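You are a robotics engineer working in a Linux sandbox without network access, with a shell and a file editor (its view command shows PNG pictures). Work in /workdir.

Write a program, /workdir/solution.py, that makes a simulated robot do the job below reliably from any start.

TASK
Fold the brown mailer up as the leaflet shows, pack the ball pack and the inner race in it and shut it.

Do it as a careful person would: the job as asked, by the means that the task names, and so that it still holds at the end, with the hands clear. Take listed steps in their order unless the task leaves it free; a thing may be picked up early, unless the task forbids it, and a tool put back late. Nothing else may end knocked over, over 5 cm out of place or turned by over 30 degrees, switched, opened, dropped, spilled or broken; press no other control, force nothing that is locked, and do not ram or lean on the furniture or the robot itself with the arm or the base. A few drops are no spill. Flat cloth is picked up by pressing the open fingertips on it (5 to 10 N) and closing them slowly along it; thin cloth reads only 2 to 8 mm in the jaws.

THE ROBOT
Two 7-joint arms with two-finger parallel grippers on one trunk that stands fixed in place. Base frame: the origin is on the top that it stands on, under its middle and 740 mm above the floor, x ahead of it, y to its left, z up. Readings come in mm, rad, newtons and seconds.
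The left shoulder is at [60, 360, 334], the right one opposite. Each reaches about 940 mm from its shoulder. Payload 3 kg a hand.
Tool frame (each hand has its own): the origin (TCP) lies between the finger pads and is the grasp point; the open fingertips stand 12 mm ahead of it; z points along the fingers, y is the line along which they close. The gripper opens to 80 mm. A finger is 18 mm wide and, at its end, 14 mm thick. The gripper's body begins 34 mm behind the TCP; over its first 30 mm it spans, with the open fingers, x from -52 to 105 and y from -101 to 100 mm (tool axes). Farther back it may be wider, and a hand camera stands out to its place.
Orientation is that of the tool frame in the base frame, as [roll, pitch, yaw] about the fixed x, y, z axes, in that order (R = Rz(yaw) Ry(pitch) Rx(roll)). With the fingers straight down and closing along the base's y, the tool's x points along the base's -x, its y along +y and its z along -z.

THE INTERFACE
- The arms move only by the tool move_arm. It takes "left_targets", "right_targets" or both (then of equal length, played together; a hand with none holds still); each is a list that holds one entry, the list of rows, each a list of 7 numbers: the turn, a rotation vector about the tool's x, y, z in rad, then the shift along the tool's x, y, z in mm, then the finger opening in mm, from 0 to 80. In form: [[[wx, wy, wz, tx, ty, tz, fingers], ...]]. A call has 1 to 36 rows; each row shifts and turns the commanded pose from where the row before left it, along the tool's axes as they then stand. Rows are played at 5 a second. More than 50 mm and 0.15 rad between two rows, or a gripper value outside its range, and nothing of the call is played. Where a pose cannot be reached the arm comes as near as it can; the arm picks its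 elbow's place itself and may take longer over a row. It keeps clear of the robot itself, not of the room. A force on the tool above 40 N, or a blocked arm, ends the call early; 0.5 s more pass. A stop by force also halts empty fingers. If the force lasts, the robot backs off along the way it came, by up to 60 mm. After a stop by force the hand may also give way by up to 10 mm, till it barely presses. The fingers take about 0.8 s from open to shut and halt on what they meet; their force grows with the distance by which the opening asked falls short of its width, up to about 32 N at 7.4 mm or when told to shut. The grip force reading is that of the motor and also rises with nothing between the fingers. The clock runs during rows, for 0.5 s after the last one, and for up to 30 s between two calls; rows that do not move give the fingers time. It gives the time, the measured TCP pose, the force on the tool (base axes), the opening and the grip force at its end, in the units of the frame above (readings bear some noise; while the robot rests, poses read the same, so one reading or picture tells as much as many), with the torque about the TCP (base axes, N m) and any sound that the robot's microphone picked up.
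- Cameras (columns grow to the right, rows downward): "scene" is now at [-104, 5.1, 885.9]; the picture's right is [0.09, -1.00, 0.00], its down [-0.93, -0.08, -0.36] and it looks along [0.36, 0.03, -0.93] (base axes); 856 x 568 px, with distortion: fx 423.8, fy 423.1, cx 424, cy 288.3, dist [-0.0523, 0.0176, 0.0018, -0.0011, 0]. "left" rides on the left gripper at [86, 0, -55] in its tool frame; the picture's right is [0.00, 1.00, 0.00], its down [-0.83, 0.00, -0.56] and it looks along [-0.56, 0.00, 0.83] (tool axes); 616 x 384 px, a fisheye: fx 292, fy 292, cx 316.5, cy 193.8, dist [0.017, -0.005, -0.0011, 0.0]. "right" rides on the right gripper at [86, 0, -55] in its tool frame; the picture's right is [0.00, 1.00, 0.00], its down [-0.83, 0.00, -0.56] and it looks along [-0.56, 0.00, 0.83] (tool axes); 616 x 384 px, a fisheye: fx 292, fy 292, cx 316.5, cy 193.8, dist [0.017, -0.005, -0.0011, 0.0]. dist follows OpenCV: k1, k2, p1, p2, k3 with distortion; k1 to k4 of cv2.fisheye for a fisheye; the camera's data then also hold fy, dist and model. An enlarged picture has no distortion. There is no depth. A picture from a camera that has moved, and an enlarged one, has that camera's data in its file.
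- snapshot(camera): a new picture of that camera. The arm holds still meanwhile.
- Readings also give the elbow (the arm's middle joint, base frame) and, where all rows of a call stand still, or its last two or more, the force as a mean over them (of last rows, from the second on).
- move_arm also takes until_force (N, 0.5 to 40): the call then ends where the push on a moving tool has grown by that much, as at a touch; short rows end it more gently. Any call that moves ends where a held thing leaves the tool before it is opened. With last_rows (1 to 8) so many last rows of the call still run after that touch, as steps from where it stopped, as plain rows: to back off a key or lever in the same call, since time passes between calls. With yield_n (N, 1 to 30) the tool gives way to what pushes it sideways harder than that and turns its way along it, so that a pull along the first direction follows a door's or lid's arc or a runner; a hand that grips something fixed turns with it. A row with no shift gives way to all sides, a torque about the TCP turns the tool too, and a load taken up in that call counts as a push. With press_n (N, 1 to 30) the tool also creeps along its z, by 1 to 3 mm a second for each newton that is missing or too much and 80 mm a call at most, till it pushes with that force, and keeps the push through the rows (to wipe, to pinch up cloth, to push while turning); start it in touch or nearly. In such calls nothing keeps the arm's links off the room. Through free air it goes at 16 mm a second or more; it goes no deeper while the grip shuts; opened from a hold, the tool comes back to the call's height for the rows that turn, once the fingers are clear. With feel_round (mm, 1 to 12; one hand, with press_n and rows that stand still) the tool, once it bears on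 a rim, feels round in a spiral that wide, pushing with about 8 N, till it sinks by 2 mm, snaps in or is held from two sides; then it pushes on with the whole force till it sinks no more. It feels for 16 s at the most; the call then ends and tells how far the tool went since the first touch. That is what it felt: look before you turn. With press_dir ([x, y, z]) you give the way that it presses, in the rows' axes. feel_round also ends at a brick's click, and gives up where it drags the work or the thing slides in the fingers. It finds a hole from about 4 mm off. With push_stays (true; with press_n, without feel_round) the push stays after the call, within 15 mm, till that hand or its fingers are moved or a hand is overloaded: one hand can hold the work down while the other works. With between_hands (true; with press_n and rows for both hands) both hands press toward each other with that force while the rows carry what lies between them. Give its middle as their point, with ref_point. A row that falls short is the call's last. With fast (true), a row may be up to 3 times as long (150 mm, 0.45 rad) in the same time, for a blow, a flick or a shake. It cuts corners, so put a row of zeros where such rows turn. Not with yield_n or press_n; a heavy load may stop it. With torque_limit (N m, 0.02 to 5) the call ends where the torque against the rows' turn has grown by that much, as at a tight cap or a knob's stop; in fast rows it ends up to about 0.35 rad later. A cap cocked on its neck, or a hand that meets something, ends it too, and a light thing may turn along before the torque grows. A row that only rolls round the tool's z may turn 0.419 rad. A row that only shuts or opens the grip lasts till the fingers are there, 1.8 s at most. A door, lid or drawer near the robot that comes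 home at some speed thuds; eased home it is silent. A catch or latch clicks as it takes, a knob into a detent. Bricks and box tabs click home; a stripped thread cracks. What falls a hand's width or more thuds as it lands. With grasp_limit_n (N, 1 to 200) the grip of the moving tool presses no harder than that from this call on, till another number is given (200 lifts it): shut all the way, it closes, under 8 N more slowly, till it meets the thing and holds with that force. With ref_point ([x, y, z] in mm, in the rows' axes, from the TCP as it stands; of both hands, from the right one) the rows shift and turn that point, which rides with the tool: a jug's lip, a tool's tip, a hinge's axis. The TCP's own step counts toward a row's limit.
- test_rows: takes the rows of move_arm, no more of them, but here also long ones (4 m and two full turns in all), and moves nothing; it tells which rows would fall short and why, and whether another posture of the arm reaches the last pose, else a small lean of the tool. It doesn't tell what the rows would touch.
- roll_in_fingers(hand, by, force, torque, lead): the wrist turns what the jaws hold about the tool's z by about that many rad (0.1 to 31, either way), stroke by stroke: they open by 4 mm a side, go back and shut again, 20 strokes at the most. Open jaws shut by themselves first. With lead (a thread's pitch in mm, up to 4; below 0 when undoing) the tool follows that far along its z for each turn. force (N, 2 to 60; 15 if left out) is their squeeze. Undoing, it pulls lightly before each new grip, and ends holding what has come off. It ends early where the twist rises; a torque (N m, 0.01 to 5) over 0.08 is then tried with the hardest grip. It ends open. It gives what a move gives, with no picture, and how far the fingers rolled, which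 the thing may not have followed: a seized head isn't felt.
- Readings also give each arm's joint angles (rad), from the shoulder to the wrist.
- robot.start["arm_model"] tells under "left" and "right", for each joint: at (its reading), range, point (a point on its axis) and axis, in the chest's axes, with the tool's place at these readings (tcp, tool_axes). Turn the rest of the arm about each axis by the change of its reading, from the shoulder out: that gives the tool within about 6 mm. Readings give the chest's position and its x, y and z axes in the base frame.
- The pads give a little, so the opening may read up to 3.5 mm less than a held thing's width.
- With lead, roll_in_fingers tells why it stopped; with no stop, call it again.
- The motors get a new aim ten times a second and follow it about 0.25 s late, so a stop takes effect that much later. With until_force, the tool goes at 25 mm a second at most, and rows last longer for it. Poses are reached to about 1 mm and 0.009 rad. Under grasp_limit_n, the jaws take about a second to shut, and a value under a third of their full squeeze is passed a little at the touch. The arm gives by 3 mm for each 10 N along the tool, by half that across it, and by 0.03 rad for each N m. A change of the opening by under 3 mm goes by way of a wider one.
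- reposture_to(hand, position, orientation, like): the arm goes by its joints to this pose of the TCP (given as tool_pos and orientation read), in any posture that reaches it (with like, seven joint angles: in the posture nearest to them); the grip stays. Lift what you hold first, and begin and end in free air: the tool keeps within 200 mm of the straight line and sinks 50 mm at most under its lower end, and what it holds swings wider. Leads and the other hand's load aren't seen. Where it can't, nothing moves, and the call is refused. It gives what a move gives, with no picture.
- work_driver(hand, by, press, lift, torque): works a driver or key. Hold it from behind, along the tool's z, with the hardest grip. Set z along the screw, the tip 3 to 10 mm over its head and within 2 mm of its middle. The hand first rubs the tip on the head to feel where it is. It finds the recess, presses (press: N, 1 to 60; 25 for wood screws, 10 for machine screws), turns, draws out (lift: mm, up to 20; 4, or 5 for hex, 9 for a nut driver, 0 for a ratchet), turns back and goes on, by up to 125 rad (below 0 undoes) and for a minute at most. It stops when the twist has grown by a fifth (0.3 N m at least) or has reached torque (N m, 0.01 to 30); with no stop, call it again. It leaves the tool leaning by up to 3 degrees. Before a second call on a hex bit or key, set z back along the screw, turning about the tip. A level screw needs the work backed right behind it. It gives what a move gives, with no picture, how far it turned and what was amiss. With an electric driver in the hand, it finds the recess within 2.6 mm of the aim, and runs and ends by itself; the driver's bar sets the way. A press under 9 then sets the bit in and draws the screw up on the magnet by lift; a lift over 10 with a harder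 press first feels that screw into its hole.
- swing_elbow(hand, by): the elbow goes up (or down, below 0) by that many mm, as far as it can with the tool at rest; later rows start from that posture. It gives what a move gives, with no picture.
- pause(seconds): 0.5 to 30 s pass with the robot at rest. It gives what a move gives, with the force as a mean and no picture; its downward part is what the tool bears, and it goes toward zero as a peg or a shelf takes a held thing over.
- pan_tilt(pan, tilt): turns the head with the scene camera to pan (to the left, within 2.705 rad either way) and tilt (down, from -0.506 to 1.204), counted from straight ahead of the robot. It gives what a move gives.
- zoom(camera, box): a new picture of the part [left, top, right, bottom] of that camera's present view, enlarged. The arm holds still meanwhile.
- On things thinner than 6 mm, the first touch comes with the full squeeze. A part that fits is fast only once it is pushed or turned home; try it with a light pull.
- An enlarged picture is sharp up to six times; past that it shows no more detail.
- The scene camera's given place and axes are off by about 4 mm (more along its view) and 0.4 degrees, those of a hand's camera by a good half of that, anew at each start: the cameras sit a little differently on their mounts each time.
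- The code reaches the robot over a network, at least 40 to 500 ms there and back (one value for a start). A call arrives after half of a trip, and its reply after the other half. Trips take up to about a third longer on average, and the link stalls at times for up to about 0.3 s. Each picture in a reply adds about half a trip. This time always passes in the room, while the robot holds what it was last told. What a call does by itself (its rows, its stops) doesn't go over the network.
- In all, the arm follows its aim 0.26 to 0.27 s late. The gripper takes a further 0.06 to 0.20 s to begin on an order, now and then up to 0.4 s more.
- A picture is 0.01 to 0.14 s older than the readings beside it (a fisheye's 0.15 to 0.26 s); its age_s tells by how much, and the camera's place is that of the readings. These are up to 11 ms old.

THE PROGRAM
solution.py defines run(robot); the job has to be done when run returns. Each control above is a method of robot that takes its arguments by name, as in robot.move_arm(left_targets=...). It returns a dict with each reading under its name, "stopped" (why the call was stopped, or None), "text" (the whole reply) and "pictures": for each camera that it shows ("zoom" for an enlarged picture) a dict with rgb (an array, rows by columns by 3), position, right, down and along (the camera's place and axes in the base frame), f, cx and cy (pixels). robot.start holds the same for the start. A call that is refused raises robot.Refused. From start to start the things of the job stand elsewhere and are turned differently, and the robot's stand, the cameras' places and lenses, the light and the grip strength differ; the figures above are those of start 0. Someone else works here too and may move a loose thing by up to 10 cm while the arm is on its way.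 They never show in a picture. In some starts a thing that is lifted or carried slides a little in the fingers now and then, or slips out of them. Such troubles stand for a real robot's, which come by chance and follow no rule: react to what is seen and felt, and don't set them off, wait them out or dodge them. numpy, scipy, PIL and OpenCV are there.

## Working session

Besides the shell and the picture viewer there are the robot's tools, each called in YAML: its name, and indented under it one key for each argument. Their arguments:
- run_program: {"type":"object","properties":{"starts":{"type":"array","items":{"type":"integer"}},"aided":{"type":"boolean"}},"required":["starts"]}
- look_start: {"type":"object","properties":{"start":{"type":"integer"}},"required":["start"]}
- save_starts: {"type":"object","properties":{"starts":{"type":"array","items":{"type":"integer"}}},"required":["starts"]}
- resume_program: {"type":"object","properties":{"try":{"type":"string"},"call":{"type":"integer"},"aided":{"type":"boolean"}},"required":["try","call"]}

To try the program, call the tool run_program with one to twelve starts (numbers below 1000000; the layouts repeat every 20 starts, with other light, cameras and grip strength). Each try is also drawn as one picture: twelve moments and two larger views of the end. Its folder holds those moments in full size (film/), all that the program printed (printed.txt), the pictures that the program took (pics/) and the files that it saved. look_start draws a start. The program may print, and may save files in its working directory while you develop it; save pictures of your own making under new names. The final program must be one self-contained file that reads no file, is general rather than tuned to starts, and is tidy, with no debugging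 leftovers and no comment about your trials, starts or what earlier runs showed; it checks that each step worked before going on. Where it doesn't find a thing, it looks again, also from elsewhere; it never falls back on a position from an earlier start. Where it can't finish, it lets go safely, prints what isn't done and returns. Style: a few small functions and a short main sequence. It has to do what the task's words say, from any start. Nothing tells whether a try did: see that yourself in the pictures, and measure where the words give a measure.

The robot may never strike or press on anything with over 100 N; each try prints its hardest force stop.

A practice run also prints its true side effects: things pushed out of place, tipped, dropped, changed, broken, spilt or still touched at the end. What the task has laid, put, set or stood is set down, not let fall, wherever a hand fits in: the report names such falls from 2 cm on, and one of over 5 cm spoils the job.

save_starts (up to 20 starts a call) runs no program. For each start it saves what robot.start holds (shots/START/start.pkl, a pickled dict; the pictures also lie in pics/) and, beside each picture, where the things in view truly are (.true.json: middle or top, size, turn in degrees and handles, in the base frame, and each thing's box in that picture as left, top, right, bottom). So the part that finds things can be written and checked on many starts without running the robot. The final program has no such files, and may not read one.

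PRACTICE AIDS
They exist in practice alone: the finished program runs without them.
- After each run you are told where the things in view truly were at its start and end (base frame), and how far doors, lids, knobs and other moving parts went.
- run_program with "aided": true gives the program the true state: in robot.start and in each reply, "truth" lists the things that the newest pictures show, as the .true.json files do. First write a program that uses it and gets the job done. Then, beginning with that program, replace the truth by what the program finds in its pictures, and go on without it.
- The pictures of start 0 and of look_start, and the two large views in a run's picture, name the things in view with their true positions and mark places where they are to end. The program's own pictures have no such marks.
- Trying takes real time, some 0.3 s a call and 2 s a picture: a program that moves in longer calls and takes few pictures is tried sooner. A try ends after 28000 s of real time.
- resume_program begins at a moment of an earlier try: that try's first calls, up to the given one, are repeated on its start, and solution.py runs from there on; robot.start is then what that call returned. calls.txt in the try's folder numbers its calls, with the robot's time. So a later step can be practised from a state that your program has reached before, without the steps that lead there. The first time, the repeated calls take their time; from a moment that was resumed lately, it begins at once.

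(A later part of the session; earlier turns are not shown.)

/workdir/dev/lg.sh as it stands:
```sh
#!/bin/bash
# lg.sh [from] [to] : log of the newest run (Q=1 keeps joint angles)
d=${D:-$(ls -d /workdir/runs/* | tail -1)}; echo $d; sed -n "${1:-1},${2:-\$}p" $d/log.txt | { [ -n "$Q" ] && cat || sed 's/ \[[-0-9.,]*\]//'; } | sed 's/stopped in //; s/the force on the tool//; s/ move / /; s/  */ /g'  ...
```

run_program:
  starts: [41,52,47,28,33,25,38,39]
  aided: true

```text
start 41: the program ran to its end; ended at 495 s after 271 calls; force stops 1, the hardest at 40 N; side effects: parcel front is still touched; parcel lid is still touched; parcel right dust is still touched; picture: runs/051_start41/film.png
truly, at the start (base frame, mm): brown mailer middle [269.0, -26.0, 2.0], turned 76.0 degrees; ball pack middle [263.0, 397.0, 10.0], turned -130.0 degrees; brown mailer inside top [265.0, -25.0, 3.0], turned 76.0 degrees; inner race middle [340.0, -283.0, 10.0], turned -85.0 degrees; brown mailer right front ear middle [381.0, 65.0, 2.0], turned to -0.0 degrees (shut 90.0, open 0.0); brown mailer right inner wall middle [315.0, 165.0, 2.0], turned to 0.0 degrees (shut 90.0, open 0.0); brown mailer right wall top middle [307.0, 131.0, 2.0], turned to 0.0 degrees (shut 90.0, open 0.0); brown mailer left front ear middle [327.0, -159.0, 2.0], turned to -0.0 degrees (shut 90.0, open 0.0); brown mailer front wall middle [355.0, -47.0, 2.0], turned to 0.0 degrees (shut 90.0, open 0.0); brown mailer right outer wall middle [299.0, 96.0, 2.0], turned to -0.0 degrees (shut 90.0, open 0.0)
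truly, at the end (base frame, mm): brown mailer middle [351.0, -16.0, 2.0], turned -62.0 degrees; ball pack middle [330.0, 2.0, 13.0], turned -62.0 degrees; brown mailer inside top [354.0, -14.0, 3.0], turned -62.0 degrees; inner race middle [353.0, -46.0, 13.0], turned -62.0 degrees; brown mailer front wall middle [301.0, -43.0, 34.0], turned to 90.3 degrees (shut 90.0, open 0.0); brown mailer right lid wing middle [425.0, -43.0, 122.0], turned to 168.9 degrees (shut 90.0, open 0.0); brown mailer lid middle [402.0, 11.0, 121.0], turned to 0.7 degrees (shut 90.0, open 0.0); brown mailer right wall top middle [393.0, -96.0, 67.0], turned to 82.2 degrees (shut 90.0, open 0.0); brown mailer left inner wall middle [311.0, 60.0, 36.0], turned to 98.6 degrees (shut 90.0, open 0.0); brown mailer right back ear middle [421.0, -81.0, 33.0], turned to 89.5 degrees (shut 90.0, open 0.0); brown mailer left outer wall middle [307.0, 66.0, 34.0], turned to 89.6 degrees (shut 90.0, open 0.0); brown mailer left wall top middle [309.0, 63.0, 67.0], turned to 80.7 degrees (shut 90.0, open 0.0); brown mailer right inner wall middle [391.0, -93.0, 35.0], turned to 97.1 degrees (shut 90.0, open 0.0); brown mailer right outer wall middle [395.0, -99.0, 34.0], turned to 89.6 degrees (shut 90.0, open 0.0); brown mailer tuck flap middle [403.0, 11.0, 205.0], turned to -0.1 degrees (shut 90.0, open 0.0); brown mailer back wall middle [401.0, 10.0, 34.0], turned to 88.9 degrees (shut 90.0, open 0.0)
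truly, parts that move: brown mailer right front ear turns from 90 (shut) to 0 (open) degrees: -0 at the start, -0 to 172 on the way, 89.5 at the end; brown mailer right inner wall turns from 90 (shut) to 0 (open) degrees: 0 at the start, 0 to 111.4 on the way, 97.1 at the end; brown mailer right wall top turns from 90 (shut) to 0 (open) degrees: 0 at the start, -0.5 to 98.1 on the way, 82.2 at the end; brown mailer left front ear turns from 90 (shut) to 0 (open) degrees: -0 at the start, -0 to 159.3 on the way, 89.5 at the end; brown mailer front wall turns from 90 (shut) to 0 (open) degrees: 0 at the start, 0 to 108.7 on the way, 90.3 at the end; brown mailer right outer wall turns from 90 (shut) to 0 (open) degrees: -0 at the start, -0.3 to 90.4 on the way, 89.6 at the end; brown mailer back wall turns from 90 (shut) to 0 (open) degrees: -0 at the start, -0.5 to 151.5 on the way, 88.9 at the end; brown mailer right back ear turns from 90 (shut) to 0 (open) degrees: 0 at the start, -37.8 to 157.5 on the way, 89.5 at the end
layout 1
inner race [ 340. -283.    0.] [ 0. 12.]
ball pack [263. 397.   0.] [-20.  40.]
FAILED the ball pack is not in the fingers
inner race [ 346. -361.    0.] [-0. 12.]
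RETRY the inner race is not in the fingers
inner race [ 329. -284.    0.] [ 1. 12.]
ball pack [266. 397.   0.] [-20.  40.]
RETRY the ball pack is not in the fingers
ball pack [269. 398.   0.] [-20.  40.]
ball pack [339. 360.   0.] [ 0. 12.]
FAILED stopped in row 3 (right hand): the held thing left the tool; the commanded pose is now the measured one

start 52: the program ran to its end; ended at 313 s after 141 calls; force stops 4, the hardest at 53 N; side effects: parcel front is still touched; parcel left inner is still touched; picture: runs/051_start52/film.png
truly, at the start (base frame, mm): brown mailer middle [259.0, 31.0, 2.0], turned 110.0 degrees; ball pack middle [259.0, 460.0, 10.0], turned 168.0 degrees; brown mailer inside top [255.0, 30.0, 3.0], turned 110.0 degrees; inner race middle [346.0, -238.0, 10.0], turned -148.0 degrees; brown mailer right front ear middle [303.0, 169.0, 2.0], turned to -0.0 degrees (shut 90.0, open 0.0); brown mailer front wall middle [342.0, 61.0, 2.0], turned to 0.0 degrees (shut 90.0, open 0.0); brown mailer left front ear middle [380.0, -48.0, 2.0], turned to -0.0 degrees (shut 90.0, open 0.0); brown mailer right inner wall middle [193.0, 217.0, 2.0], turned to 0.0 degrees (shut 90.0, open 0.0); brown mailer right wall top middle [204.0, 184.0, 2.0], turned to 0.0 degrees (shut 90.0, open 0.0); brown mailer right outer wall middle [216.0, 150.0, 2.0], turned to -0.0 degrees (shut 90.0, open 0.0); brown mailer left inner wall middle [325.0, -154.0, 2.0], turned to 0.0 degrees (shut 90.0, open 0.0); brown mailer left wall top middle [313.0, -121.0, 2.0], turned to 0.0 degrees (shut 90.0, open 0.0)
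truly, at the end (base frame, mm): brown mailer middle [349.0, 7.0, 2.0], turned -119.0 degrees; ball pack middle [338.0, 360.0, 10.0], turned 180.0 degrees; brown mailer inside top [352.0, 5.0, 3.0], turned -119.0 degrees; inner race middle [345.0, -360.0, 10.0], turned -156.0 degrees; brown mailer left outer wall middle [406.0, 108.0, 24.0], turned to 43.8 degrees (shut 90.0, open 0.0); brown mailer left front ear middle [366.0, 102.0, 33.0], turned to 86.1 degrees (shut 90.0, open 0.0); brown mailer left back ear middle [423.0, 69.0, 34.0], turned to 88.6 degrees (shut 90.0, open 0.0); brown mailer right front ear middle [243.0, -66.0, 33.0], turned to 0.0 degrees (shut 90.0, open 0.0); brown mailer front wall middle [299.0, 35.0, 34.0], turned to 89.4 degrees (shut 90.0, open 0.0); brown mailer right outer wall middle [287.0, -103.0, 2.0], turned to 0.3 degrees (shut 90.0, open 0.0); brown mailer right wall top middle [269.0, -134.0, 2.0], turned to -0.3 degrees (shut 90.0, open 0.0); brown mailer back wall middle [400.0, -22.0, 34.0], turned to 85.6 degrees (shut 90.0, open 0.0); brown mailer right back ear middle [350.0, -125.0, 32.0], turned to -17.2 degrees (shut 90.0, open 0.0); brown mailer lid middle [406.0, -26.0, 121.0], turned to 0.1 degrees (shut 90.0, open 0.0); brown mailer right inner wall middle [252.0, -165.0, 2.0], turned to 0.4 degrees (shut 90.0, open 0.0); brown mailer right lid wing middle [354.0, -118.0, 121.0], turned to 0.2 degrees (shut 90.0, open 0.0)
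truly, parts that move: brown mailer right front ear turns from 90 (shut) to 0 (open) degrees: -0 at the start, -0 to -0 on the way, 0 at the end; brown mailer front wall turns from 90 (shut) to 0 (open) degrees: 0 at the start, 0 to 90.9 on the way, 89.4 at the end; brown mailer left front ear turns from 90 (shut) to 0 (open) degrees: -0 at the start, -0 to 156.9 on the way, 86.1 at the end; brown mailer right inner wall turns from 90 (shut) to 0 (open) degrees: 0 at the start, 0 to 0.6 on the way, 0.4 at the end; brown mailer right wall top turns from 90 (shut) to 0 (open) degrees: 0 at the start, -0.5 to 0 on the way, -0.3 at the end; brown mailer right outer wall turns from 90 (shut) to 0 (open) degrees: -0 at the start, -0.3 to 1 on the way, 0.3 at the end; brown mailer left inner wall turns from 90 (shut) to 0 (open) degrees: 0 at the start, -41.7 to 112.1 on the way, -9.7 at the end; brown mailer left wall top turns from 90 (shut) to 0 (open) degrees: 0 at the start, 0 to 148.6 on the way, 122.5 at the end
layout 12
inner race [ 346. -238.    0.] [ 8. 12.]
ball pack [259. 460.   0.] [-33.  55.]
FAILED stopped in row 13 (left hand): the force on the tool passed its limit at 41 N (the readings are from after the stop); the commanded pose is now the measured one

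start 47: the program ran to its end; ended at 651 s after 293 calls; force stops 0; side effects: none; picture: runs/051_start47/film.png
truly, at the start (base frame, mm): brown mailer middle [190.0, -7.0, 2.0], turned 113.0 degrees; ball pack middle [231.0, 354.0, 10.0], turned -44.0 degrees; brown mailer inside top [186.0, -8.0, 3.0], turned 113.0 degrees; inner race middle [334.0, -313.0, 10.0], turned -21.0 degrees; brown mailer left front ear middle [315.0, -79.0, 2.0], turned to -0.0 degrees (shut 90.0, open 0.0); brown mailer left inner wall middle [266.0, -189.0, 2.0], turned to 0.0 degrees (shut 90.0, open 0.0); brown mailer left wall top middle [253.0, -156.0, 2.0], turned to 0.0 degrees (shut 90.0, open 0.0); brown mailer left outer wall middle [239.0, -123.0, 2.0], turned to -0.0 degrees (shut 90.0, open 0.0); brown mailer front wall middle [272.0, 27.0, 2.0], turned to 0.0 degrees (shut 90.0, open 0.0)
truly, at the end (base frame, mm): brown mailer middle [319.0, 22.0, 2.0], turned 1.0 degrees; ball pack middle [294.0, 8.0, 13.0], turned 92.0 degrees; brown mailer inside top [319.0, 26.0, 3.0], turned 1.0 degrees; brown mailer right wall top middle [410.0, 23.0, 67.0], turned to 81.9 degrees (shut 90.0, open 0.0); brown mailer right lid wing middle [400.0, 24.0, 40.0], turned to 94.4 degrees (shut 90.0, open 0.0); brown mailer right outer wall middle [413.0, 24.0, 34.0], turned to 89.6 degrees (shut 90.0, open 0.0); brown mailer right inner wall middle [406.0, 23.0, 36.0], turned to 97.4 degrees (shut 90.0, open 0.0); brown mailer right front ear middle [410.0, -12.0, 35.0], turned to 89.5 degrees (shut 90.0, open 0.0); brown mailer back wall middle [318.0, 77.0, 34.0], turned to 91.2 degrees (shut 90.0, open 0.0); brown mailer lid middle [319.0, 22.0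, 64.0], turned to 91.2 degrees (shut 90.0, open 0.0); brown mailer front wall middle [321.0, -39.0, 34.0], turned to 83.3 degrees (shut 90.0, open 0.0)
truly, parts that move: brown mailer left front ear turns from 90 (shut) to 0 (open) degrees: -0 at the start, -0 to 158.9 on the way, 89.5 at the end; brown mailer left inner wall turns from 90 (shut) to 0 (open) degrees: 0 at the start, 0 to 108.8 on the way, 98.3 at the end; brown mailer left wall top turns from 90 (shut) to 0 (open) degrees: 0 at the start, -0.1 to 98.1 on the way, 81 at the end; brown mailer left outer wall turns from 90 (shut) to 0 (open) degrees: -0 at the start, -0 to 90.4 on the way, 89.6 at the end; brown mailer front wall turns from 90 (shut) to 0 (open) degrees: 0 at the start, 0 to 107.8 on the way, 83.3 at the end; brown mailer right front ear turns from 90 (shut) to 0 (open) degrees: -0 at the start, -0 to 157.1 on the way, 89.5 at the end; brown mailer right outer wall turns from 90 (shut) to 0 (open) degrees: -0 at the start, -0.3 to 90.4 on the way, 89.6 at the end; brown mailer left back ear turns from 90 (shut) to 0 (open) degrees: 0 at the start, -70 to 161.1 on the way, 89.5 at the end
layout 7
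inner race [ 334. -313.    0.] [10. 12.]
ball pack [231. 354.   0.] [-32.  55.]
inner race [ 334. -313.    0.] [10. 12.]
ball pack [340. 359.   0.] [-0. 12.]

start 28: the program ran to its end; ended at 644 s after 306 calls; force stops 0; side effects: none; picture: runs/051_start28/film.png
truly, at the start (base frame, mm): brown mailer middle [188.0, 30.0, 2.0], turned 62.0 degrees; ball pack middle [277.0, 322.0, 10.0], turned 111.0 degrees; brown mailer inside top [184.0, 32.0, 3.0], turned 62.0 degrees; inner race middle [209.0, -305.0, 10.0], turned -118.0 degrees; brown mailer right inner wall middle [280.0, 204.0, 2.0], turned to 0.0 degrees (shut 90.0, open 0.0); brown mailer right wall top middle [264.0, 173.0, 2.0], turned to 0.0 degrees (shut 90.0, open 0.0); brown mailer right front ear middle [319.0, 91.0, 2.0], turned to -0.0 degrees (shut 90.0, open 0.0); brown mailer front wall middle [266.0, -11.0, 2.0], turned to 0.0 degrees (shut 90.0, open 0.0)
truly, at the end (base frame, mm): brown mailer middle [322.0, 21.0, 2.0], turned 0.0 degrees; ball pack middle [297.0, 8.0, 13.0], turned -179.0 degrees; brown mailer inside top [322.0, 25.0, 3.0], turned 0.0 degrees; brown mailer right wall top middle [412.0, 21.0, 67.0], turned to 81.0 degrees (shut 90.0, open 0.0); brown mailer right lid wing middle [402.0, 22.0, 40.0], turned to 95.3 degrees (shut 90.0, open 0.0); brown mailer right outer wall middle [416.0, 21.0, 34.0], turned to 89.6 degrees (shut 90.0, open 0.0); brown mailer right inner wall middle [408.0, 21.0, 36.0], turned to 98.3 degrees (shut 90.0, open 0.0); brown mailer right front ear middle [412.0, -14.0, 35.0], turned to 89.5 degrees (shut 90.0, open 0.0); brown mailer back wall middle [322.0, 77.0, 34.0], turned to 91.2 degrees (shut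 90.0, open 0.0); brown mailer lid middle [322.0, 21.0, 64.0], turned to 91.2 degrees (shut 90.0, open 0.0); brown mailer front wall middle [322.0, -39.0, 34.0], turned to 83.3 degrees (shut 90.0, open 0.0); brown mailer tuck flap middle [322.0, -33.0, 33.0], turned to 88.2 degrees (shut 90.0, open 0.0)
truly, parts that move: brown mailer right inner wall turns from 90 (shut) to 0 (open) degrees: 0 at the start, 0 to 110.9 on the way, 98.3 at the end; brown mailer right wall top turns from 90 (shut) to 0 (open) degrees: 0 at the start, -0.5 to 98.4 on the way, 81 at the end; brown mailer right front ear turns from 90 (shut) to 0 (open) degrees: -0 at the start, -0 to 156.4 on the way, 89.5 at the end; brown mailer front wall turns from 90 (shut) to 0 (open) degrees: 0 at the start, 0 to 108.6 on the way, 83.3 at the end; brown mailer right outer wall turns from 90 (shut) to 0 (open) degrees: -0 at the start, -0.3 to 90.4 on the way, 89.6 at the end; brown mailer left front ear turns from 90 (shut) to 0 (open) degrees: -0 at the start, -0 to 158.3 on the way, 89.5 at the end; brown mailer left outer wall turns from 90 (shut) to 0 (open) degrees: -0 at the start, -0 to 90.4 on the way, 89.6 at the end; brown mailer right back ear turns from 90 (shut) to 0 (open) degrees: 0 at the start, -69.3 to 155.1 on the way, 89.5 at the end
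layout 8
inner race [ 209. -305.    0.] [20. 55.]
ball pack [277. 322.   0.] [20. 40.]
inner race [ 344. -360.    0.] [ 0. 12.]
ball pack [345. 360.   0.] [ 0. 12.]

start 33: the program ran to its end; ended at 650 s after 297 calls; force stops 0; side effects: none; picture: runs/051_start33/film.png
truly, at the start (base frame, mm): brown mailer middle [273.0, 32.0, 2.0], turned 60.0 degrees; ball pack middle [209.0, 303.0, 10.0], turned 99.0 degrees; brown mailer inside top [269.0, 34.0, 3.0], turned 60.0 degrees; inner race middle [228.0, -326.0, 10.0], turned -150.0 degrees; brown mailer right inner wall middle [370.0, 204.0, 2.0], turned to 0.0 degrees (shut 90.0, open 0.0); brown mailer right wall top middle [353.0, 173.0, 2.0], turned to 0.0 degrees (shut 90.0, open 0.0); brown mailer left front ear middle [292.0, -111.0, 2.0], turned to -0.0 degrees (shut 90.0, open 0.0); brown mailer right front ear middle [406.0, 89.0, 2.0], turned to -0.0 degrees (shut 90.0, open 0.0); brown mailer front wall middle [350.0, -12.0, 2.0], turned to 0.0 degrees (shut 90.0, open 0.0); brown mailer right outer wall middle [335.0, 142.0, 2.0], turned to -0.0 degrees (shut 90.0, open 0.0)
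truly, at the end (base frame, mm): brown mailer middle [319.0, 20.0, 2.0], turned 0.0 degrees; ball pack middle [295.0, 8.0, 13.0], turned 180.0 degrees; brown mailer inside top [319.0, 24.0, 3.0], turned 0.0 degrees; brown mailer right wall top middle [409.0, 21.0, 67.0], turned to 83.0 degrees (shut 90.0, open 0.0); brown mailer right lid wing middle [399.0, 22.0, 40.0], turned to 95.2 degrees (shut 90.0, open 0.0); brown mailer right outer wall middle [413.0, 21.0, 34.0], turned to 89.6 degrees (shut 90.0, open 0.0); brown mailer right inner wall middle [406.0, 21.0, 35.0], turned to 96.3 degrees (shut 90.0, open 0.0); brown mailer right front ear middle [409.0, -15.0, 35.0], turned to 89.5 degrees (shut 90.0, open 0.0); brown mailer back wall middle [319.0, 76.0, 34.0], turned to 91.2 degrees (shut 90.0, open 0.0); brown mailer lid middle [319.0, 21.0, 64.0], turned to 91.2 degrees (shut 90.0, open 0.0); brown mailer front wall middle [319.0, -40.0, 34.0], turned to 83.4 degrees (shut 90.0, open 0.0)
truly, parts that move: brown mailer right inner wall turns from 90 (shut) to 0 (open) degrees: 0 at the start, 0 to 102 on the way, 96.3 at the end; brown mailer right wall top turns from 90 (shut) to 0 (open) degrees: 0 at the start, -0.2 to 98.2 on the way, 83 at the end; brown mailer left front ear turns from 90 (shut) to 0 (open) degrees: -0 at the start, -0 to 156.7 on the way, 89.5 at the end; brown mailer right front ear turns from 90 (shut) to 0 (open) degrees: -0 at the start, -0 to 154.5 on the way, 89.5 at the end; brown mailer front wall turns from 90 (shut) to 0 (open) degrees: 0 at the start, 0 to 109.1 on the way, 83.4 at the end; brown mailer right outer wall turns from 90 (shut) to 0 (open) degrees: -0 at the start, -0.4 to 90.4 on the way, 89.6 at the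 end; brown mailer left outer wall turns from 90 (shut) to 0 (open) degrees: -0 at the start, -0 to 90.4 on the way, 89.6 at the end; brown mailer back wall turns from 90 (shut) to 0 (open) degrees: -0 at the start, -0.2 to 160.3 on the way, 91.2 at the end
layout 13
inner race [ 228. -326.    0.] [11. 40.]
ball pack [209. 303.   0.] [ 9. 55.]
inner race [ 346. -360.    0.] [ 0. 12.]
ball pack [345. 359.   0.] [-0. 12.]

start 25: the program ran to its end; ended at 85 s after 54 calls; force stops 0; side effects: none; picture: runs/051_start25/film.png
truly, at the start (base frame, mm): brown mailer middle [198.0, -24.0, 2.0], turned 118.0 degrees; ball pack middle [225.0, 319.0, 10.0], turned 93.0 degrees; brown mailer inside top [195.0, -26.0, 3.0], turned 118.0 degrees; inner race middle [224.0, -289.0, 10.0], turned 145.0 degrees; brown mailer left inner wall middle [292.0, -198.0, 2.0], turned to 0.0 degrees (shut 90.0, open 0.0); brown mailer left front ear middle [330.0, -84.0, 2.0], turned to -0.0 degrees (shut 90.0, open 0.0); brown mailer left wall top middle [275.0, -167.0, 2.0], turned to 0.0 degrees (shut 90.0, open 0.0); brown mailer left outer wall middle [258.0, -135.0, 2.0], turned to -0.0 degrees (shut 90.0, open 0.0)
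truly, at the end (base frame, mm): brown mailer middle [316.0, -73.0, 2.0], turned 82.0 degrees; ball pack middle [346.0, 361.0, 10.0], turned 91.0 degrees; brown mailer inside top [312.0, -72.0, 3.0], turned 82.0 degrees; inner race middle [344.0, -359.0, 10.0], turned 122.0 degrees; brown mailer left front ear middle [388.0, -198.0, 2.0], turned to 0.0 degrees (shut 90.0, open 0.0); brown mailer front wall middle [404.0, -85.0, 2.0], turned to -0.0 degrees (shut 90.0, open 0.0); brown mailer left inner wall middle [290.0, -268.0, 2.0], turned to 0.0 degrees (shut 90.0, open 0.0); brown mailer left wall top middle [294.0, -233.0, 2.0], turned to 0.0 degrees (shut 90.0, open 0.0); brown mailer left outer wall middle [299.0, -198.0, 2.0], turned to 0.0 degrees (shut 90.0, open 0.0); brown mailer right inner wall middle [343.0, 123.0, 2.0], turned to 0.1 degrees (shut 90.0, open 0.0); brown mailer right wall top middle [338.0, 88.0, 2.0], turned to -0.1 degrees (shut 90.0, open 0.0); brown mailer right front ear middle [418.0, 30.0, 2.0], turned to 0.0 degrees (shut 90.0, open 0.0)
truly, parts that move: brown mailer left inner wall turns from 90 (shut) to 0 (open) degrees: 0 at the start, 0 to 0 on the way, 0 at the end; brown mailer left front ear turns from 90 (shut) to 0 (open) degrees: -0 at the start, -0 to -0 on the way, 0 at the end; brown mailer left wall top turns from 90 (shut) to 0 (open) degrees: 0 at the start, 0 to 0 on the way, 0 at the end; brown mailer left outer wall turns from 90 (shut) to 0 (open) degrees: -0 at the start, -0 to -0 on the way, 0 at the end; brown mailer front wall turns from 90 (shut) to 0 (open) degrees: 0 at the start, 0 to 0 on the way, -0 at the end; brown mailer right front ear turns from 90 (shut) to 0 (open) degrees: -0 at the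 start, -0 to -0 on the way, 0 at the end; brown mailer right outer wall turns from 90 (shut) to 0 (open) degrees: -0 at the start, -0 to -0 on the way, 0 at the end; brown mailer left back ear turns from 90 (shut) to 0 (open) degrees: 0 at the start, 0 to 0 on the way, 0 at the end
layout 5
inner race [ 224. -289.    0.] [23. 40.]
ball pack [225. 319.   0.] [ 1. 40.]
FAILED it found no way there; nothing moved

start 38: the program ran to its end; ended at 596 s after 297 calls; force stops 1, the hardest at 40 N; side effects: none; picture: runs/051_start38/film.png
truly, at the start (base frame, mm): brown mailer middle [253.0, -36.0, 2.0], turned 63.0 degrees; ball pack middle [246.0, 388.0, 10.0], turned -156.0 degrees; brown mailer inside top [250.0, -35.0, 3.0], turned 63.0 degrees; inner race middle [314.0, -338.0, 10.0], turned -6.0 degrees; brown mailer front wall middle [332.0, -77.0, 2.0], turned to 0.0 degrees (shut 90.0, open 0.0); brown mailer right inner wall middle [343.0, 139.0, 2.0], turned to 0.0 degrees (shut 90.0, open 0.0); brown mailer left front ear middle [279.0, -179.0, 2.0], turned to -0.0 degrees (shut 90.0, open 0.0); brown mailer right wall top middle [327.0, 108.0, 2.0], turned to 0.0 degrees (shut 90.0, open 0.0); brown mailer right front ear middle [384.0, 26.0, 2.0], turned to -0.0 degrees (shut 90.0, open 0.0); brown mailer right outer wall middle [311.0, 76.0, 2.0], turned to -0.0 degrees (shut 90.0, open 0.0); brown mailer left outer wall middle [196.0, -149.0, 2.0], turned to -0.0 degrees (shut 90.0, open 0.0); brown mailer right back ear middle [228.0, 106.0, 2.0], turned to 0.0 degrees (shut 90.0, open 0.0); brown mailer left wall top middle [180.0, -181.0, 2.0], turned to 0.0 degrees (shut 90.0, open 0.0); brown mailer left inner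 wall middle [164.0, -212.0, 2.0], turned to 0.0 degrees (shut 90.0, open 0.0)
truly, at the end (base frame, mm): brown mailer middle [320.0, 23.0, 2.0], turned 1.0 degrees; ball pack middle [296.0, 11.0, 13.0], turned -88.0 degrees; brown mailer inside top [320.0, 27.0, 3.0], turned 1.0 degrees; brown mailer right wall top middle [410.0, 25.0, 67.0], turned to 82.1 degrees (shut 90.0, open 0.0); brown mailer right lid wing middle [399.0, 26.0, 40.0], turned to 95.5 degrees (shut 90.0, open 0.0); brown mailer right outer wall middle [413.0, 25.0, 34.0], turned to 89.6 degrees (shut 90.0, open 0.0); brown mailer right inner wall middle [406.0, 25.0, 35.0], turned to 97.2 degrees (shut 90.0, open 0.0); brown mailer back wall middle [319.0, 79.0, 34.0], turned to 91.2 degrees (shut 90.0, open 0.0); brown mailer right front ear middle [411.0, -10.0, 35.0], turned to 89.5 degrees (shut 90.0, open 0.0); brown mailer lid middle [320.0, 23.0, 64.0], turned to 91.2 degrees (shut 90.0, open 0.0); brown mailer front wall middle [321.0, -37.0, 34.0], turned to 83.3 degrees (shut 90.0, open 0.0)
truly, parts that move: brown mailer front wall turns from 90 (shut) to 0 (open) degrees: 0 at the start, 0 to 91.1 on the way, 83.3 at the end; brown mailer right inner wall turns from 90 (shut) to 0 (open) degrees: 0 at the start, 0 to 98.7 on the way, 97.2 at the end; brown mailer left front ear turns from 90 (shut) to 0 (open) degrees: -0 at the start, -0 to 157.2 on the way, 89.5 at the end; brown mailer right wall top turns from 90 (shut) to 0 (open) degrees: 0 at the start, -0.5 to 98.1 on the way, 82.1 at the end; brown mailer right front ear turns from 90 (shut) to 0 (open) degrees: -0 at the start, -0 to 156.2 on the way, 89.5 at the end; brown mailer right outer wall turns from 90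 (shut) to 0 (open) degrees: -0 at the start, -0.4 to 90.4 on the way, 89.6 at the end; brown mailer left outer wall turns from 90 (shut) to 0 (open) degrees: -0 at the start, -0 to 90.4 on the way, 89.6 at the end; brown mailer right back ear turns from 90 (shut) to 0 (open) degrees: 0 at the start, -71.7 to 159 on the way, 89.5 at the end
layout 18
inner race [ 314. -338.    0.] [ 5. 25.]
ball pack [246. 388.   0.] [ 9. 40.]
inner race [ 314. -338.    0.] [ 5. 25.]
ball pack [345. 360.   0.] [ 0. 12.]

start 39: the program ran to its end; ended at 590 s after 294 calls; force stops 0; side effects: none; picture: runs/051_start39/film.png
truly, at the start (base frame, mm): brown mailer middle [217.0, 11.0, 2.0], turned 114.0 degrees; ball pack middle [342.0, 243.0, 10.0], turned 98.0 degrees; brown mailer inside top [213.0, 9.0, 3.0], turned 114.0 degrees; inner race middle [302.0, -336.0, 10.0], turned 26.0 degrees; brown mailer front wall middle [298.0, 47.0, 2.0], turned to 0.0 degrees (shut 90.0, open 0.0); brown mailer right front ear middle [249.0, 152.0, 2.0], turned to -0.0 degrees (shut 90.0, open 0.0); brown mailer left front ear middle [344.0, -58.0, 2.0], turned to -0.0 degrees (shut 90.0, open 0.0); brown mailer left inner wall middle [299.0, -169.0, 2.0], turned to 0.0 degrees (shut 90.0, open 0.0)
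truly, at the end (base frame, mm): brown mailer middle [319.0, 19.0, 2.0], turned 1.0 degrees; ball pack middle [294.0, 7.0, 13.0], turned -179.0 degrees; brown mailer inside top [319.0, 23.0, 3.0], turned 1.0 degrees; brown mailer right wall top middle [409.0, 21.0, 67.0], turned to 82.4 degrees (shut 90.0, open 0.0); brown mailer right lid wing middle [399.0, 22.0, 40.0], turned to 94.0 degrees (shut 90.0, open 0.0); brown mailer right outer wall middle [412.0, 21.0, 34.0], turned to 89.6 degrees (shut 90.0, open 0.0); brown mailer right inner wall middle [405.0, 21.0, 35.0], turned to 97.0 degrees (shut 90.0, open 0.0); brown mailer right front ear middle [410.0, -14.0, 35.0], turned to 89.5 degrees (shut 90.0, open 0.0); brown mailer back wall middle [318.0, 75.0, 34.0], turned to 91.2 degrees (shut 90.0, open 0.0); brown mailer lid middle [319.0, 19.0, 64.0], turned to 91.2 degrees (shut 90.0, open 0.0); brown mailer front wall middle [320.0, -41.0, 34.0], turned to 83.3 degrees (shut 90.0, open 0.0); brown mailer tuck flap middle [320.0, -35.0, 33.0], turned to 88.2 degrees (shut 90.0, open 0.0)
truly, parts that move: brown mailer front wall turns from 90 (shut) to 0 (open) degrees: 0 at the start, 0 to 107.5 on the way, 83.3 at the end; brown mailer right front ear turns from 90 (shut) to 0 (open) degrees: -0 at the start, -0 to 156.3 on the way, 89.5 at the end; brown mailer left front ear turns from 90 (shut) to 0 (open) degrees: -0 at the start, -0 to 165.5 on the way, 89.5 at the end; brown mailer left inner wall turns from 90 (shut) to 0 (open) degrees: 0 at the start, 0 to 109.9 on the way, 97.3 at the end; brown mailer left wall top turns from 90 (shut) to 0 (open) degrees: 0 at the start, -0.1 to 97.8 on the way, 82 at the end; brown mailer left outer wall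 turns from 90 (shut) to 0 (open) degrees: -0 at the start, -0 to 90.4 on the way, 89.6 at the end; brown mailer left back ear turns from 90 (shut) to 0 (open) degrees: 0 at the start, -70.4 to 153.6 on the way, 89.5 at the end; brown mailer back wall turns from 90 (shut) to 0 (open) degrees: -0 at the start, -0.6 to 160.3 on the way, 91.2 at the end
layout 19
inner race [ 302. -336.    0.] [ 6. 25.]
ball pack [342. 243.   0.] [ 7. 12.]
inner race [ 302. -336.    0.] [ 6. 25.]
ball pack [345. 360.   0.] [ 0. 12.]
```

View /workdir/runs/051_start47/film.png

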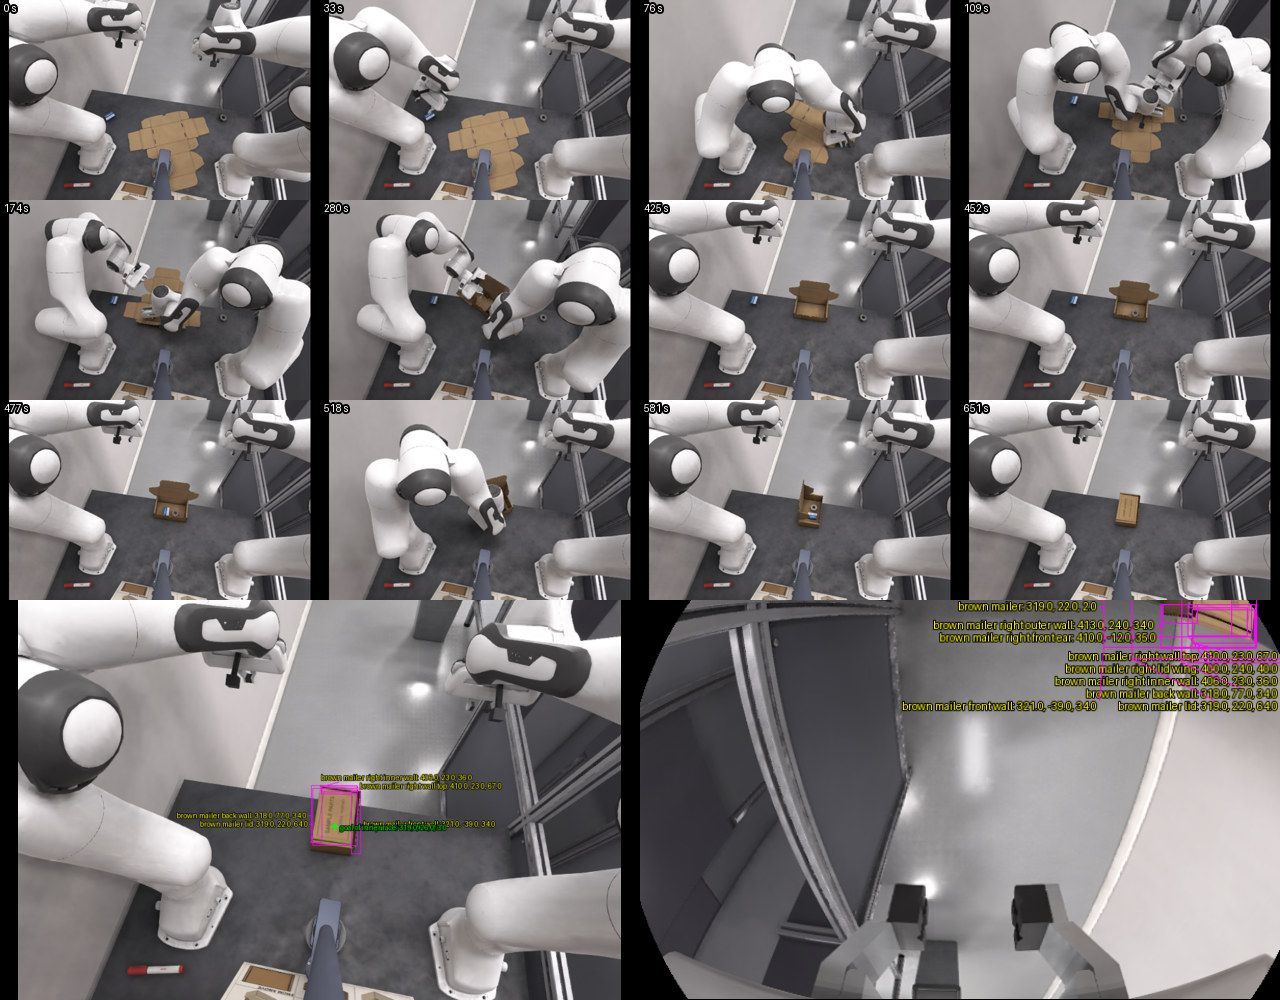

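```bash
cd /workdir/dev; for s in 47 28 33 38 39 41 52; do echo == $s; D=/workdir/runs/051_start$s ./lg.sh | grep -E "raise_back_w:14[01]|heard|right_back" | sed -E 's/ r p\[[^|]*(heard[^|]*)?\|/ \1|/; s/ l p\[[^F]*F/ F/' | cut -c1-130 | sed -E 's/(rbe|lbe|rfe|lfe)-?[0-9]+ //g'; done
```

```text
== 47
86 203 raise_back_w:141 F[10,-5,18] g0.0 | B153 F53 @298,50,2 y273 t0
88 216 raise_back_w:141 F[8,-12,19]T0.17 g0.0 | B160 F51 @296,50,2 y273 t0
123 308 seat:207 F[-4,3,26]T0.15 g9.5 | li100 lo90 lt81 F90 B88 @352,14,2 y242 t0
161 403 seat:207 F[1,0,2] g2.6 | ri98 ro90 rt82 li99 F89 lo90 lt81 @352,-13,2 y298 t0
== 28
97 215 raise_back_w:141 F[8,-3,20] g0.0 | B152 F54 @297,52,2 y273 t0
99 228 raise_back_w:141 F[8,-12,19]T0.16 g0.0 | B160 F51 @296,52,2 y273 t0
134 316 seat:207 F[1,1,16]T0.22 g9.2 | lo90 li99 lt81 F90 B86 @353,13,2 y242 t0
172 407 seat:207 F[-2,3,6] g2.6 | ro90 ri100 rt81 li98 lo90 F89 lt81 @353,-13,2 y298 t0
== 33
89 205 raise_back_w:141 F[10,-4,19] g0.0 | B152 F54 @300,53,2 y273 t0
91 218 raise_back_w:141 F[7,-12,20]T0.20 g0.0 | B160 F51 @298,53,2 y273 t0
126 310 seat:207 F[-3,1,19]T0.30 g9.4 | lo90 li99 lt82 F90 B86 @352,14,2 y242 t0
164 404 seat:207 F[2,-1,1]T0.19 g2.5 | ro90 ri98 rt82 li97 lo90 F89 lt82 @352,-15,2 y298 t0
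== 38
87 183 raise_back_w:141 F[9,-9,20] g0.0 | B153 F48 @304,52,2 y272 t0
89 196 raise_back_w:141 F[9,-13,21]T0.18 g0.0 | B161 F48 @303,53,2 y273 t0
124 281 seat:207 F[-2,2,21]T0.16 g9.4 | li99 lo90 lt81 F89 B87 @354,13,2 y241 t0
162 368 seat:207 F[1,2,1] g2.9 | ri99 ro90 rt82 li98 lo90 F89 lt82 @353,-13,2 y298 t0
== 39
86 179 raise_back_w:141 F[9,-4,20] g0.0 | B153 F52 @299,54,2 y272 t0
88 192 raise_back_w:141 F[8,-13,21]T0.18 g0.0 | B160 F51 @297,54,2 y273 t0
123 279 seat:207 F[-1,0,18] g9.4 | li98 lo90 lt82 F90 B86 @351,13,2 y242 t0
162 369 seat:207 F[-2,2,2]T0.16 g3.0 | ro90 ri98 rt82 li97 lo90 F89 lt82 @352,-12,2 y298 t0
== 41
35 50 F[0,0,0] g80.2 heard: thud | @269,-26,2 y76 t0
95 188 raise_back_w:141 F[8,-1,18] g0.1 | B152 F53 @298,53,2 y272 t0
132 275 seat:209 F[0,1,17]T0.17 g24.3 | li98 lo90 lt82 F90 B84 @353,14,2 y242 t0
169 356 seat:207 F[1,-1,1]T0.34 g2.7 | ro90 ri98 rt82 li98 lo90 F89 lt81 @352,-13,2 y298 t0
215 425 F[1,0,0] g79.4 heard: thud | rt82 lt81 ro90 ri97 lo90 li98 B91 @325,1,2 y270 t0
== 52
90 194 raise_back_w:141 F[8,-3,16] g0.0 | B151 F50 @299,51,2 y272 t0
129 291 repo right_back_w:218 F[0,0,0] g40.4 | F89 B82 lt40 @351,14,2 y242 t0
130 292 right_back_w:219 F[2,0,2]T0.16 g0.1 | F90 lo56 B82 li65 lt45 @351,13,2 y242 t0
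131 297 right_back_w:220 F[0,1,0] g0.1 | F89 lo58 B87 li65 lt40 @351,14,2 y242 t0
132 299 right_back_w:221 F[0,0,0] g0.1 | F89 B87 lt40 @351,14,2 y242 t0
```

```bash
cd /workdir/dev; D=/workdir/runs/051_start41 ./lg.sh 28 36 | cut -c1-170;  D=/workdir/runs/051_start41 ./lg.sh 182 218 | sed 's/|.*@/@/' | grep -v -E "snap|zoom"| cut -c1-170; D=/workdir/runs/051_start41 ./lg.sh | tail -8 | sed 's/|.*@/@/' | cut -c1-200; echo; Q=1 D=/workdir/runs/051_start25 ./lg.sh | tail -14 | cut -c1-200; tail -3 /workdir/runs/051_start25/calls.txt | cut -c1-400
```

```text
/workdir/runs/051_start41
28 38 repo rest:8 r p[540.0,-290.3,330.4] F[0,0,0] g80.0 | @269,-26,2 y76 t0
29 0 snap | @269,-26,2 y76 t0
30 42 repo carry:279 l p[266.0,396.4,149.4] F[1,0,-1] g79.9 | @269,-26,2 y76 t0
31 44 carry:280 l p[264.8,395.7,110.0] F[0,0,-1] g79.9 | @269,-26,2 y76 t0
32 0 snap carry:281 | @269,-26,2 y76 t0
33 46 carry:282 l p[266.6,394.6,20.7] F[0,0,0] g79.9 | @269,-26,2 y76 t0
34 47 carry:283 l p[266.6,394.7,20.8] F[0,-1,-1] g62.7 | @269,-26,2 y76 t0
35 50 l p[265.4,395.0,330.3] F[0,0,0] g80.2 heard: thud | @269,-26,2 y76 t0
36 52 repo rest:8 l p[540.5,289.5,329.9] F[1,-1,0] g80.2 | @269,-26,2 y76 t0
/workdir/runs/051_start41
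183 378 repo carry:279 r p[346.6,-361.3,150.4] F[0,1,0] g40.2 @325,1,2 y270 t0
184 380 carry:280 r p[347.3,-361.0,110.1] F[-1,0,0] g80.0 @325,1,2 y270 t0
186 382 carry:282 r p[348.0,-361.6,33.4] F[-1,-1,0] g80.0 row 6 (right hand): passed its limit at 40 @325,1,2 y270 t0
187 384 carry:282 r p[346.6,-361.1,20.1] F[0,-1,0] g80.0 @325,1,2 y270 t0
188 386 carry:283 r p[346.6,-361.1,20.1] F[0,-2,1] g0.1 @325,1,2 y270 t0
189 389 r p[346.7,-361.1,330.2] F[0,-1,0] g79.6 @325,1,2 y270 t0
190 391 repo rest:8 r p[540.6,-289.9,329.9] F[1,0,0] g79.6 @325,1,2 y270 t0
194 394 repo carry:279 r p[329.9,-284.0,150.8] F[0,0,0] g79.6 @325,1,2 y270 t0
195 396 carry:280 r p[329.6,-283.1,109.9] F[0,0,0] g79.6 @325,1,2 y270 t0
197 398 carry:282 r p[329.0,-284.0,19.9] F[0,0,0] g79.6 @325,1,2 y270 t0
198 400 carry:283 r p[328.6,-283.9,19.8] F[0,-1,-1] g44.8 @325,1,2 y270 t0
199 404 carry:286 r p[309.3,-26.4,47.7] F[0,0,0] g44.8 @325,1,2 y270 t0
200 405 carry:287 r p[309.1,-26.7,37.2] F[0,0,-2] g44.8 @325,1,2 y270 t0
201 407 carry:288 r p[309.1,-26.8,37.1] F[0,0,0] g51.7 @325,1,2 y270 t0
202 410 pack:306 r p[386.3,0.3,320.5] F[0,0,0] g51.7 @325,1,2 y270 t0
203 412 repo rest:8 r p[540.0,-289.4,329.9] F[0,0,1] g51.7 @325,1,2 y270 t0
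210 417 repo carry:279 l p[268.8,395.5,149.6] F[1,0,0] g39.8 @325,1,2 y270 t0
211 419 carry:280 l p[268.9,397.0,109.8] F[0,0,1] g79.6 @325,1,2 y270 t0
213 420 carry:282 l p[269.2,396.7,19.2] F[0,0,-1] g79.6 @325,1,2 y270 t0
214 422 carry:283 l p[269.1,396.7,19.1] F[0,0,0] g62.0 @325,1,2 y270 t0
215 425 l p[268.7,396.6,329.2] F[1,0,0] g79.4 heard: thud @325,1,2 y270 t0
216 427 repo rest:8 l p[539.8,289.8,330.2] F[0,1,0] g79.4 @325,1,2 y270 t0
257 486 fold_flap:160 l p[296.3,-36.0,37.7] F[-3,1,7]T0.47 g2.7 r p[450.4,-111.7,126.6] F[4,0,-2] g0.1 @351,-17,3 y298 t1
258 487 fold_flap:160 l p[297.5,-35.2,38.1] F[-1,2,7]T0.43 g2.5 r p[419.4,-94.1,126.7] F[1,-2,-1] g0.1 @351,-17,2 y298 t0
259 490 fold_flap:161 l p[297.6,-35.1,38.0] F[0,0,8]T0.20 g2.8 r p[436.9,-59.5,126.6] F[0,-1,-1] g66.5 @351,-16,2 y298 t0
260 493 fold_flap:162 l p[297.5,-35.0,38.0] F[1,0,0]T0.19 g2.8 r p[437.8,-59.2,126.7] F[0,0,0] g6.3 row 7 (right hand): the held thing left the tool; the commanded @351,-16,2 y298 t0
261 494 fold_flap:162 l p[297.3,-34.9,38.0] F[0,-1,0] g2.8 r p[438.1,-59.6,126.7] F[0,0,0] g6.2 row 3 (right hand): the held thing left the tool; the commanded @351,-16,2 y298 t0
262 495 fold_flap:162 l p[297.4,-34.9,38.0] F[1,0,0]T0.36 g2.7 r p[438.1,-59.8,126.9] F[0,0,0] g5.8 row 3 (right hand): the held thing left the tool; the commanded @351,-16,2 y298 t0
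263 0 snap @351,-16,2 y298 t0
264 0 zoom 2.14 times; it has an f, cx and cy of its own @351,-16,2 y298 t0

38 62 park:297 l p[407.2,338.7,171.2] F[0,0,1] g79.6 | @198,-24,2 y118 t0
39 63 repo rest:8 l p[540.1,290.0,330.5] F[0,0,0] g79.6 [0.1,-0.2,0.0,2.3,-0.0,1.0,0.1] | @198,-24,2 y118 t0
40 0 snap bring_to_edg:30 | @198,-24,2 y118 t0
41 0 zoom bring_to_edg:30 1.36 times; it has an f, cx and cy of its own | @198,-24,2 y118 t0
42 67 repo nudge:18 r p[223.3,97.7,145.8] F[0,0,1] g79.8 [0.5,0.4,0.6,2.2,0.5,1.1,0.7] | @198,-24,2 y118 t0
43 69 nudge:19 r p[51.2,99.7,19.1] F[0,0,0] g0.0 | @198,-24,2 y118 t0
44 77 nudge:22 r p[280.3,117.8,18.0] F[-2,2,8] g0.0 | @305,-59,2 y87 t0
45 78 nudge:22 r p[306.3,105.9,18.1] F[-1,1,5] g0.0 | @316,-73,2 y82 t0
46 81 nudge:23 r p[367.8,34.4,204.8] F[0,-1,0] g0.0 | @316,-73,2 y82 t0
47 84 repo rest:8 r p[540.1,-289.0,329.5] F[0,0,0] g0.0 [0.1,-0.2,0.1,2.3,0.0,1.0,0.1] | @316,-73,2 y82 t0
48 0 snap bring_to_edg:30 | @316,-73,2 y82 t0
49 0 zoom bring_to_edg:30 1.36 times; it has an f, cx and cy of its own | @316,-73,2 y82 t0
50 0 snap | @316,-73,2 y82 t0
51 0 zoom 1.36 times; it has an f, cx and cy of its own | @316,-73,2 y82 t0
51 84.0 s zoom
52 84.7 s snapshot
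53 84.9 s zoom
```

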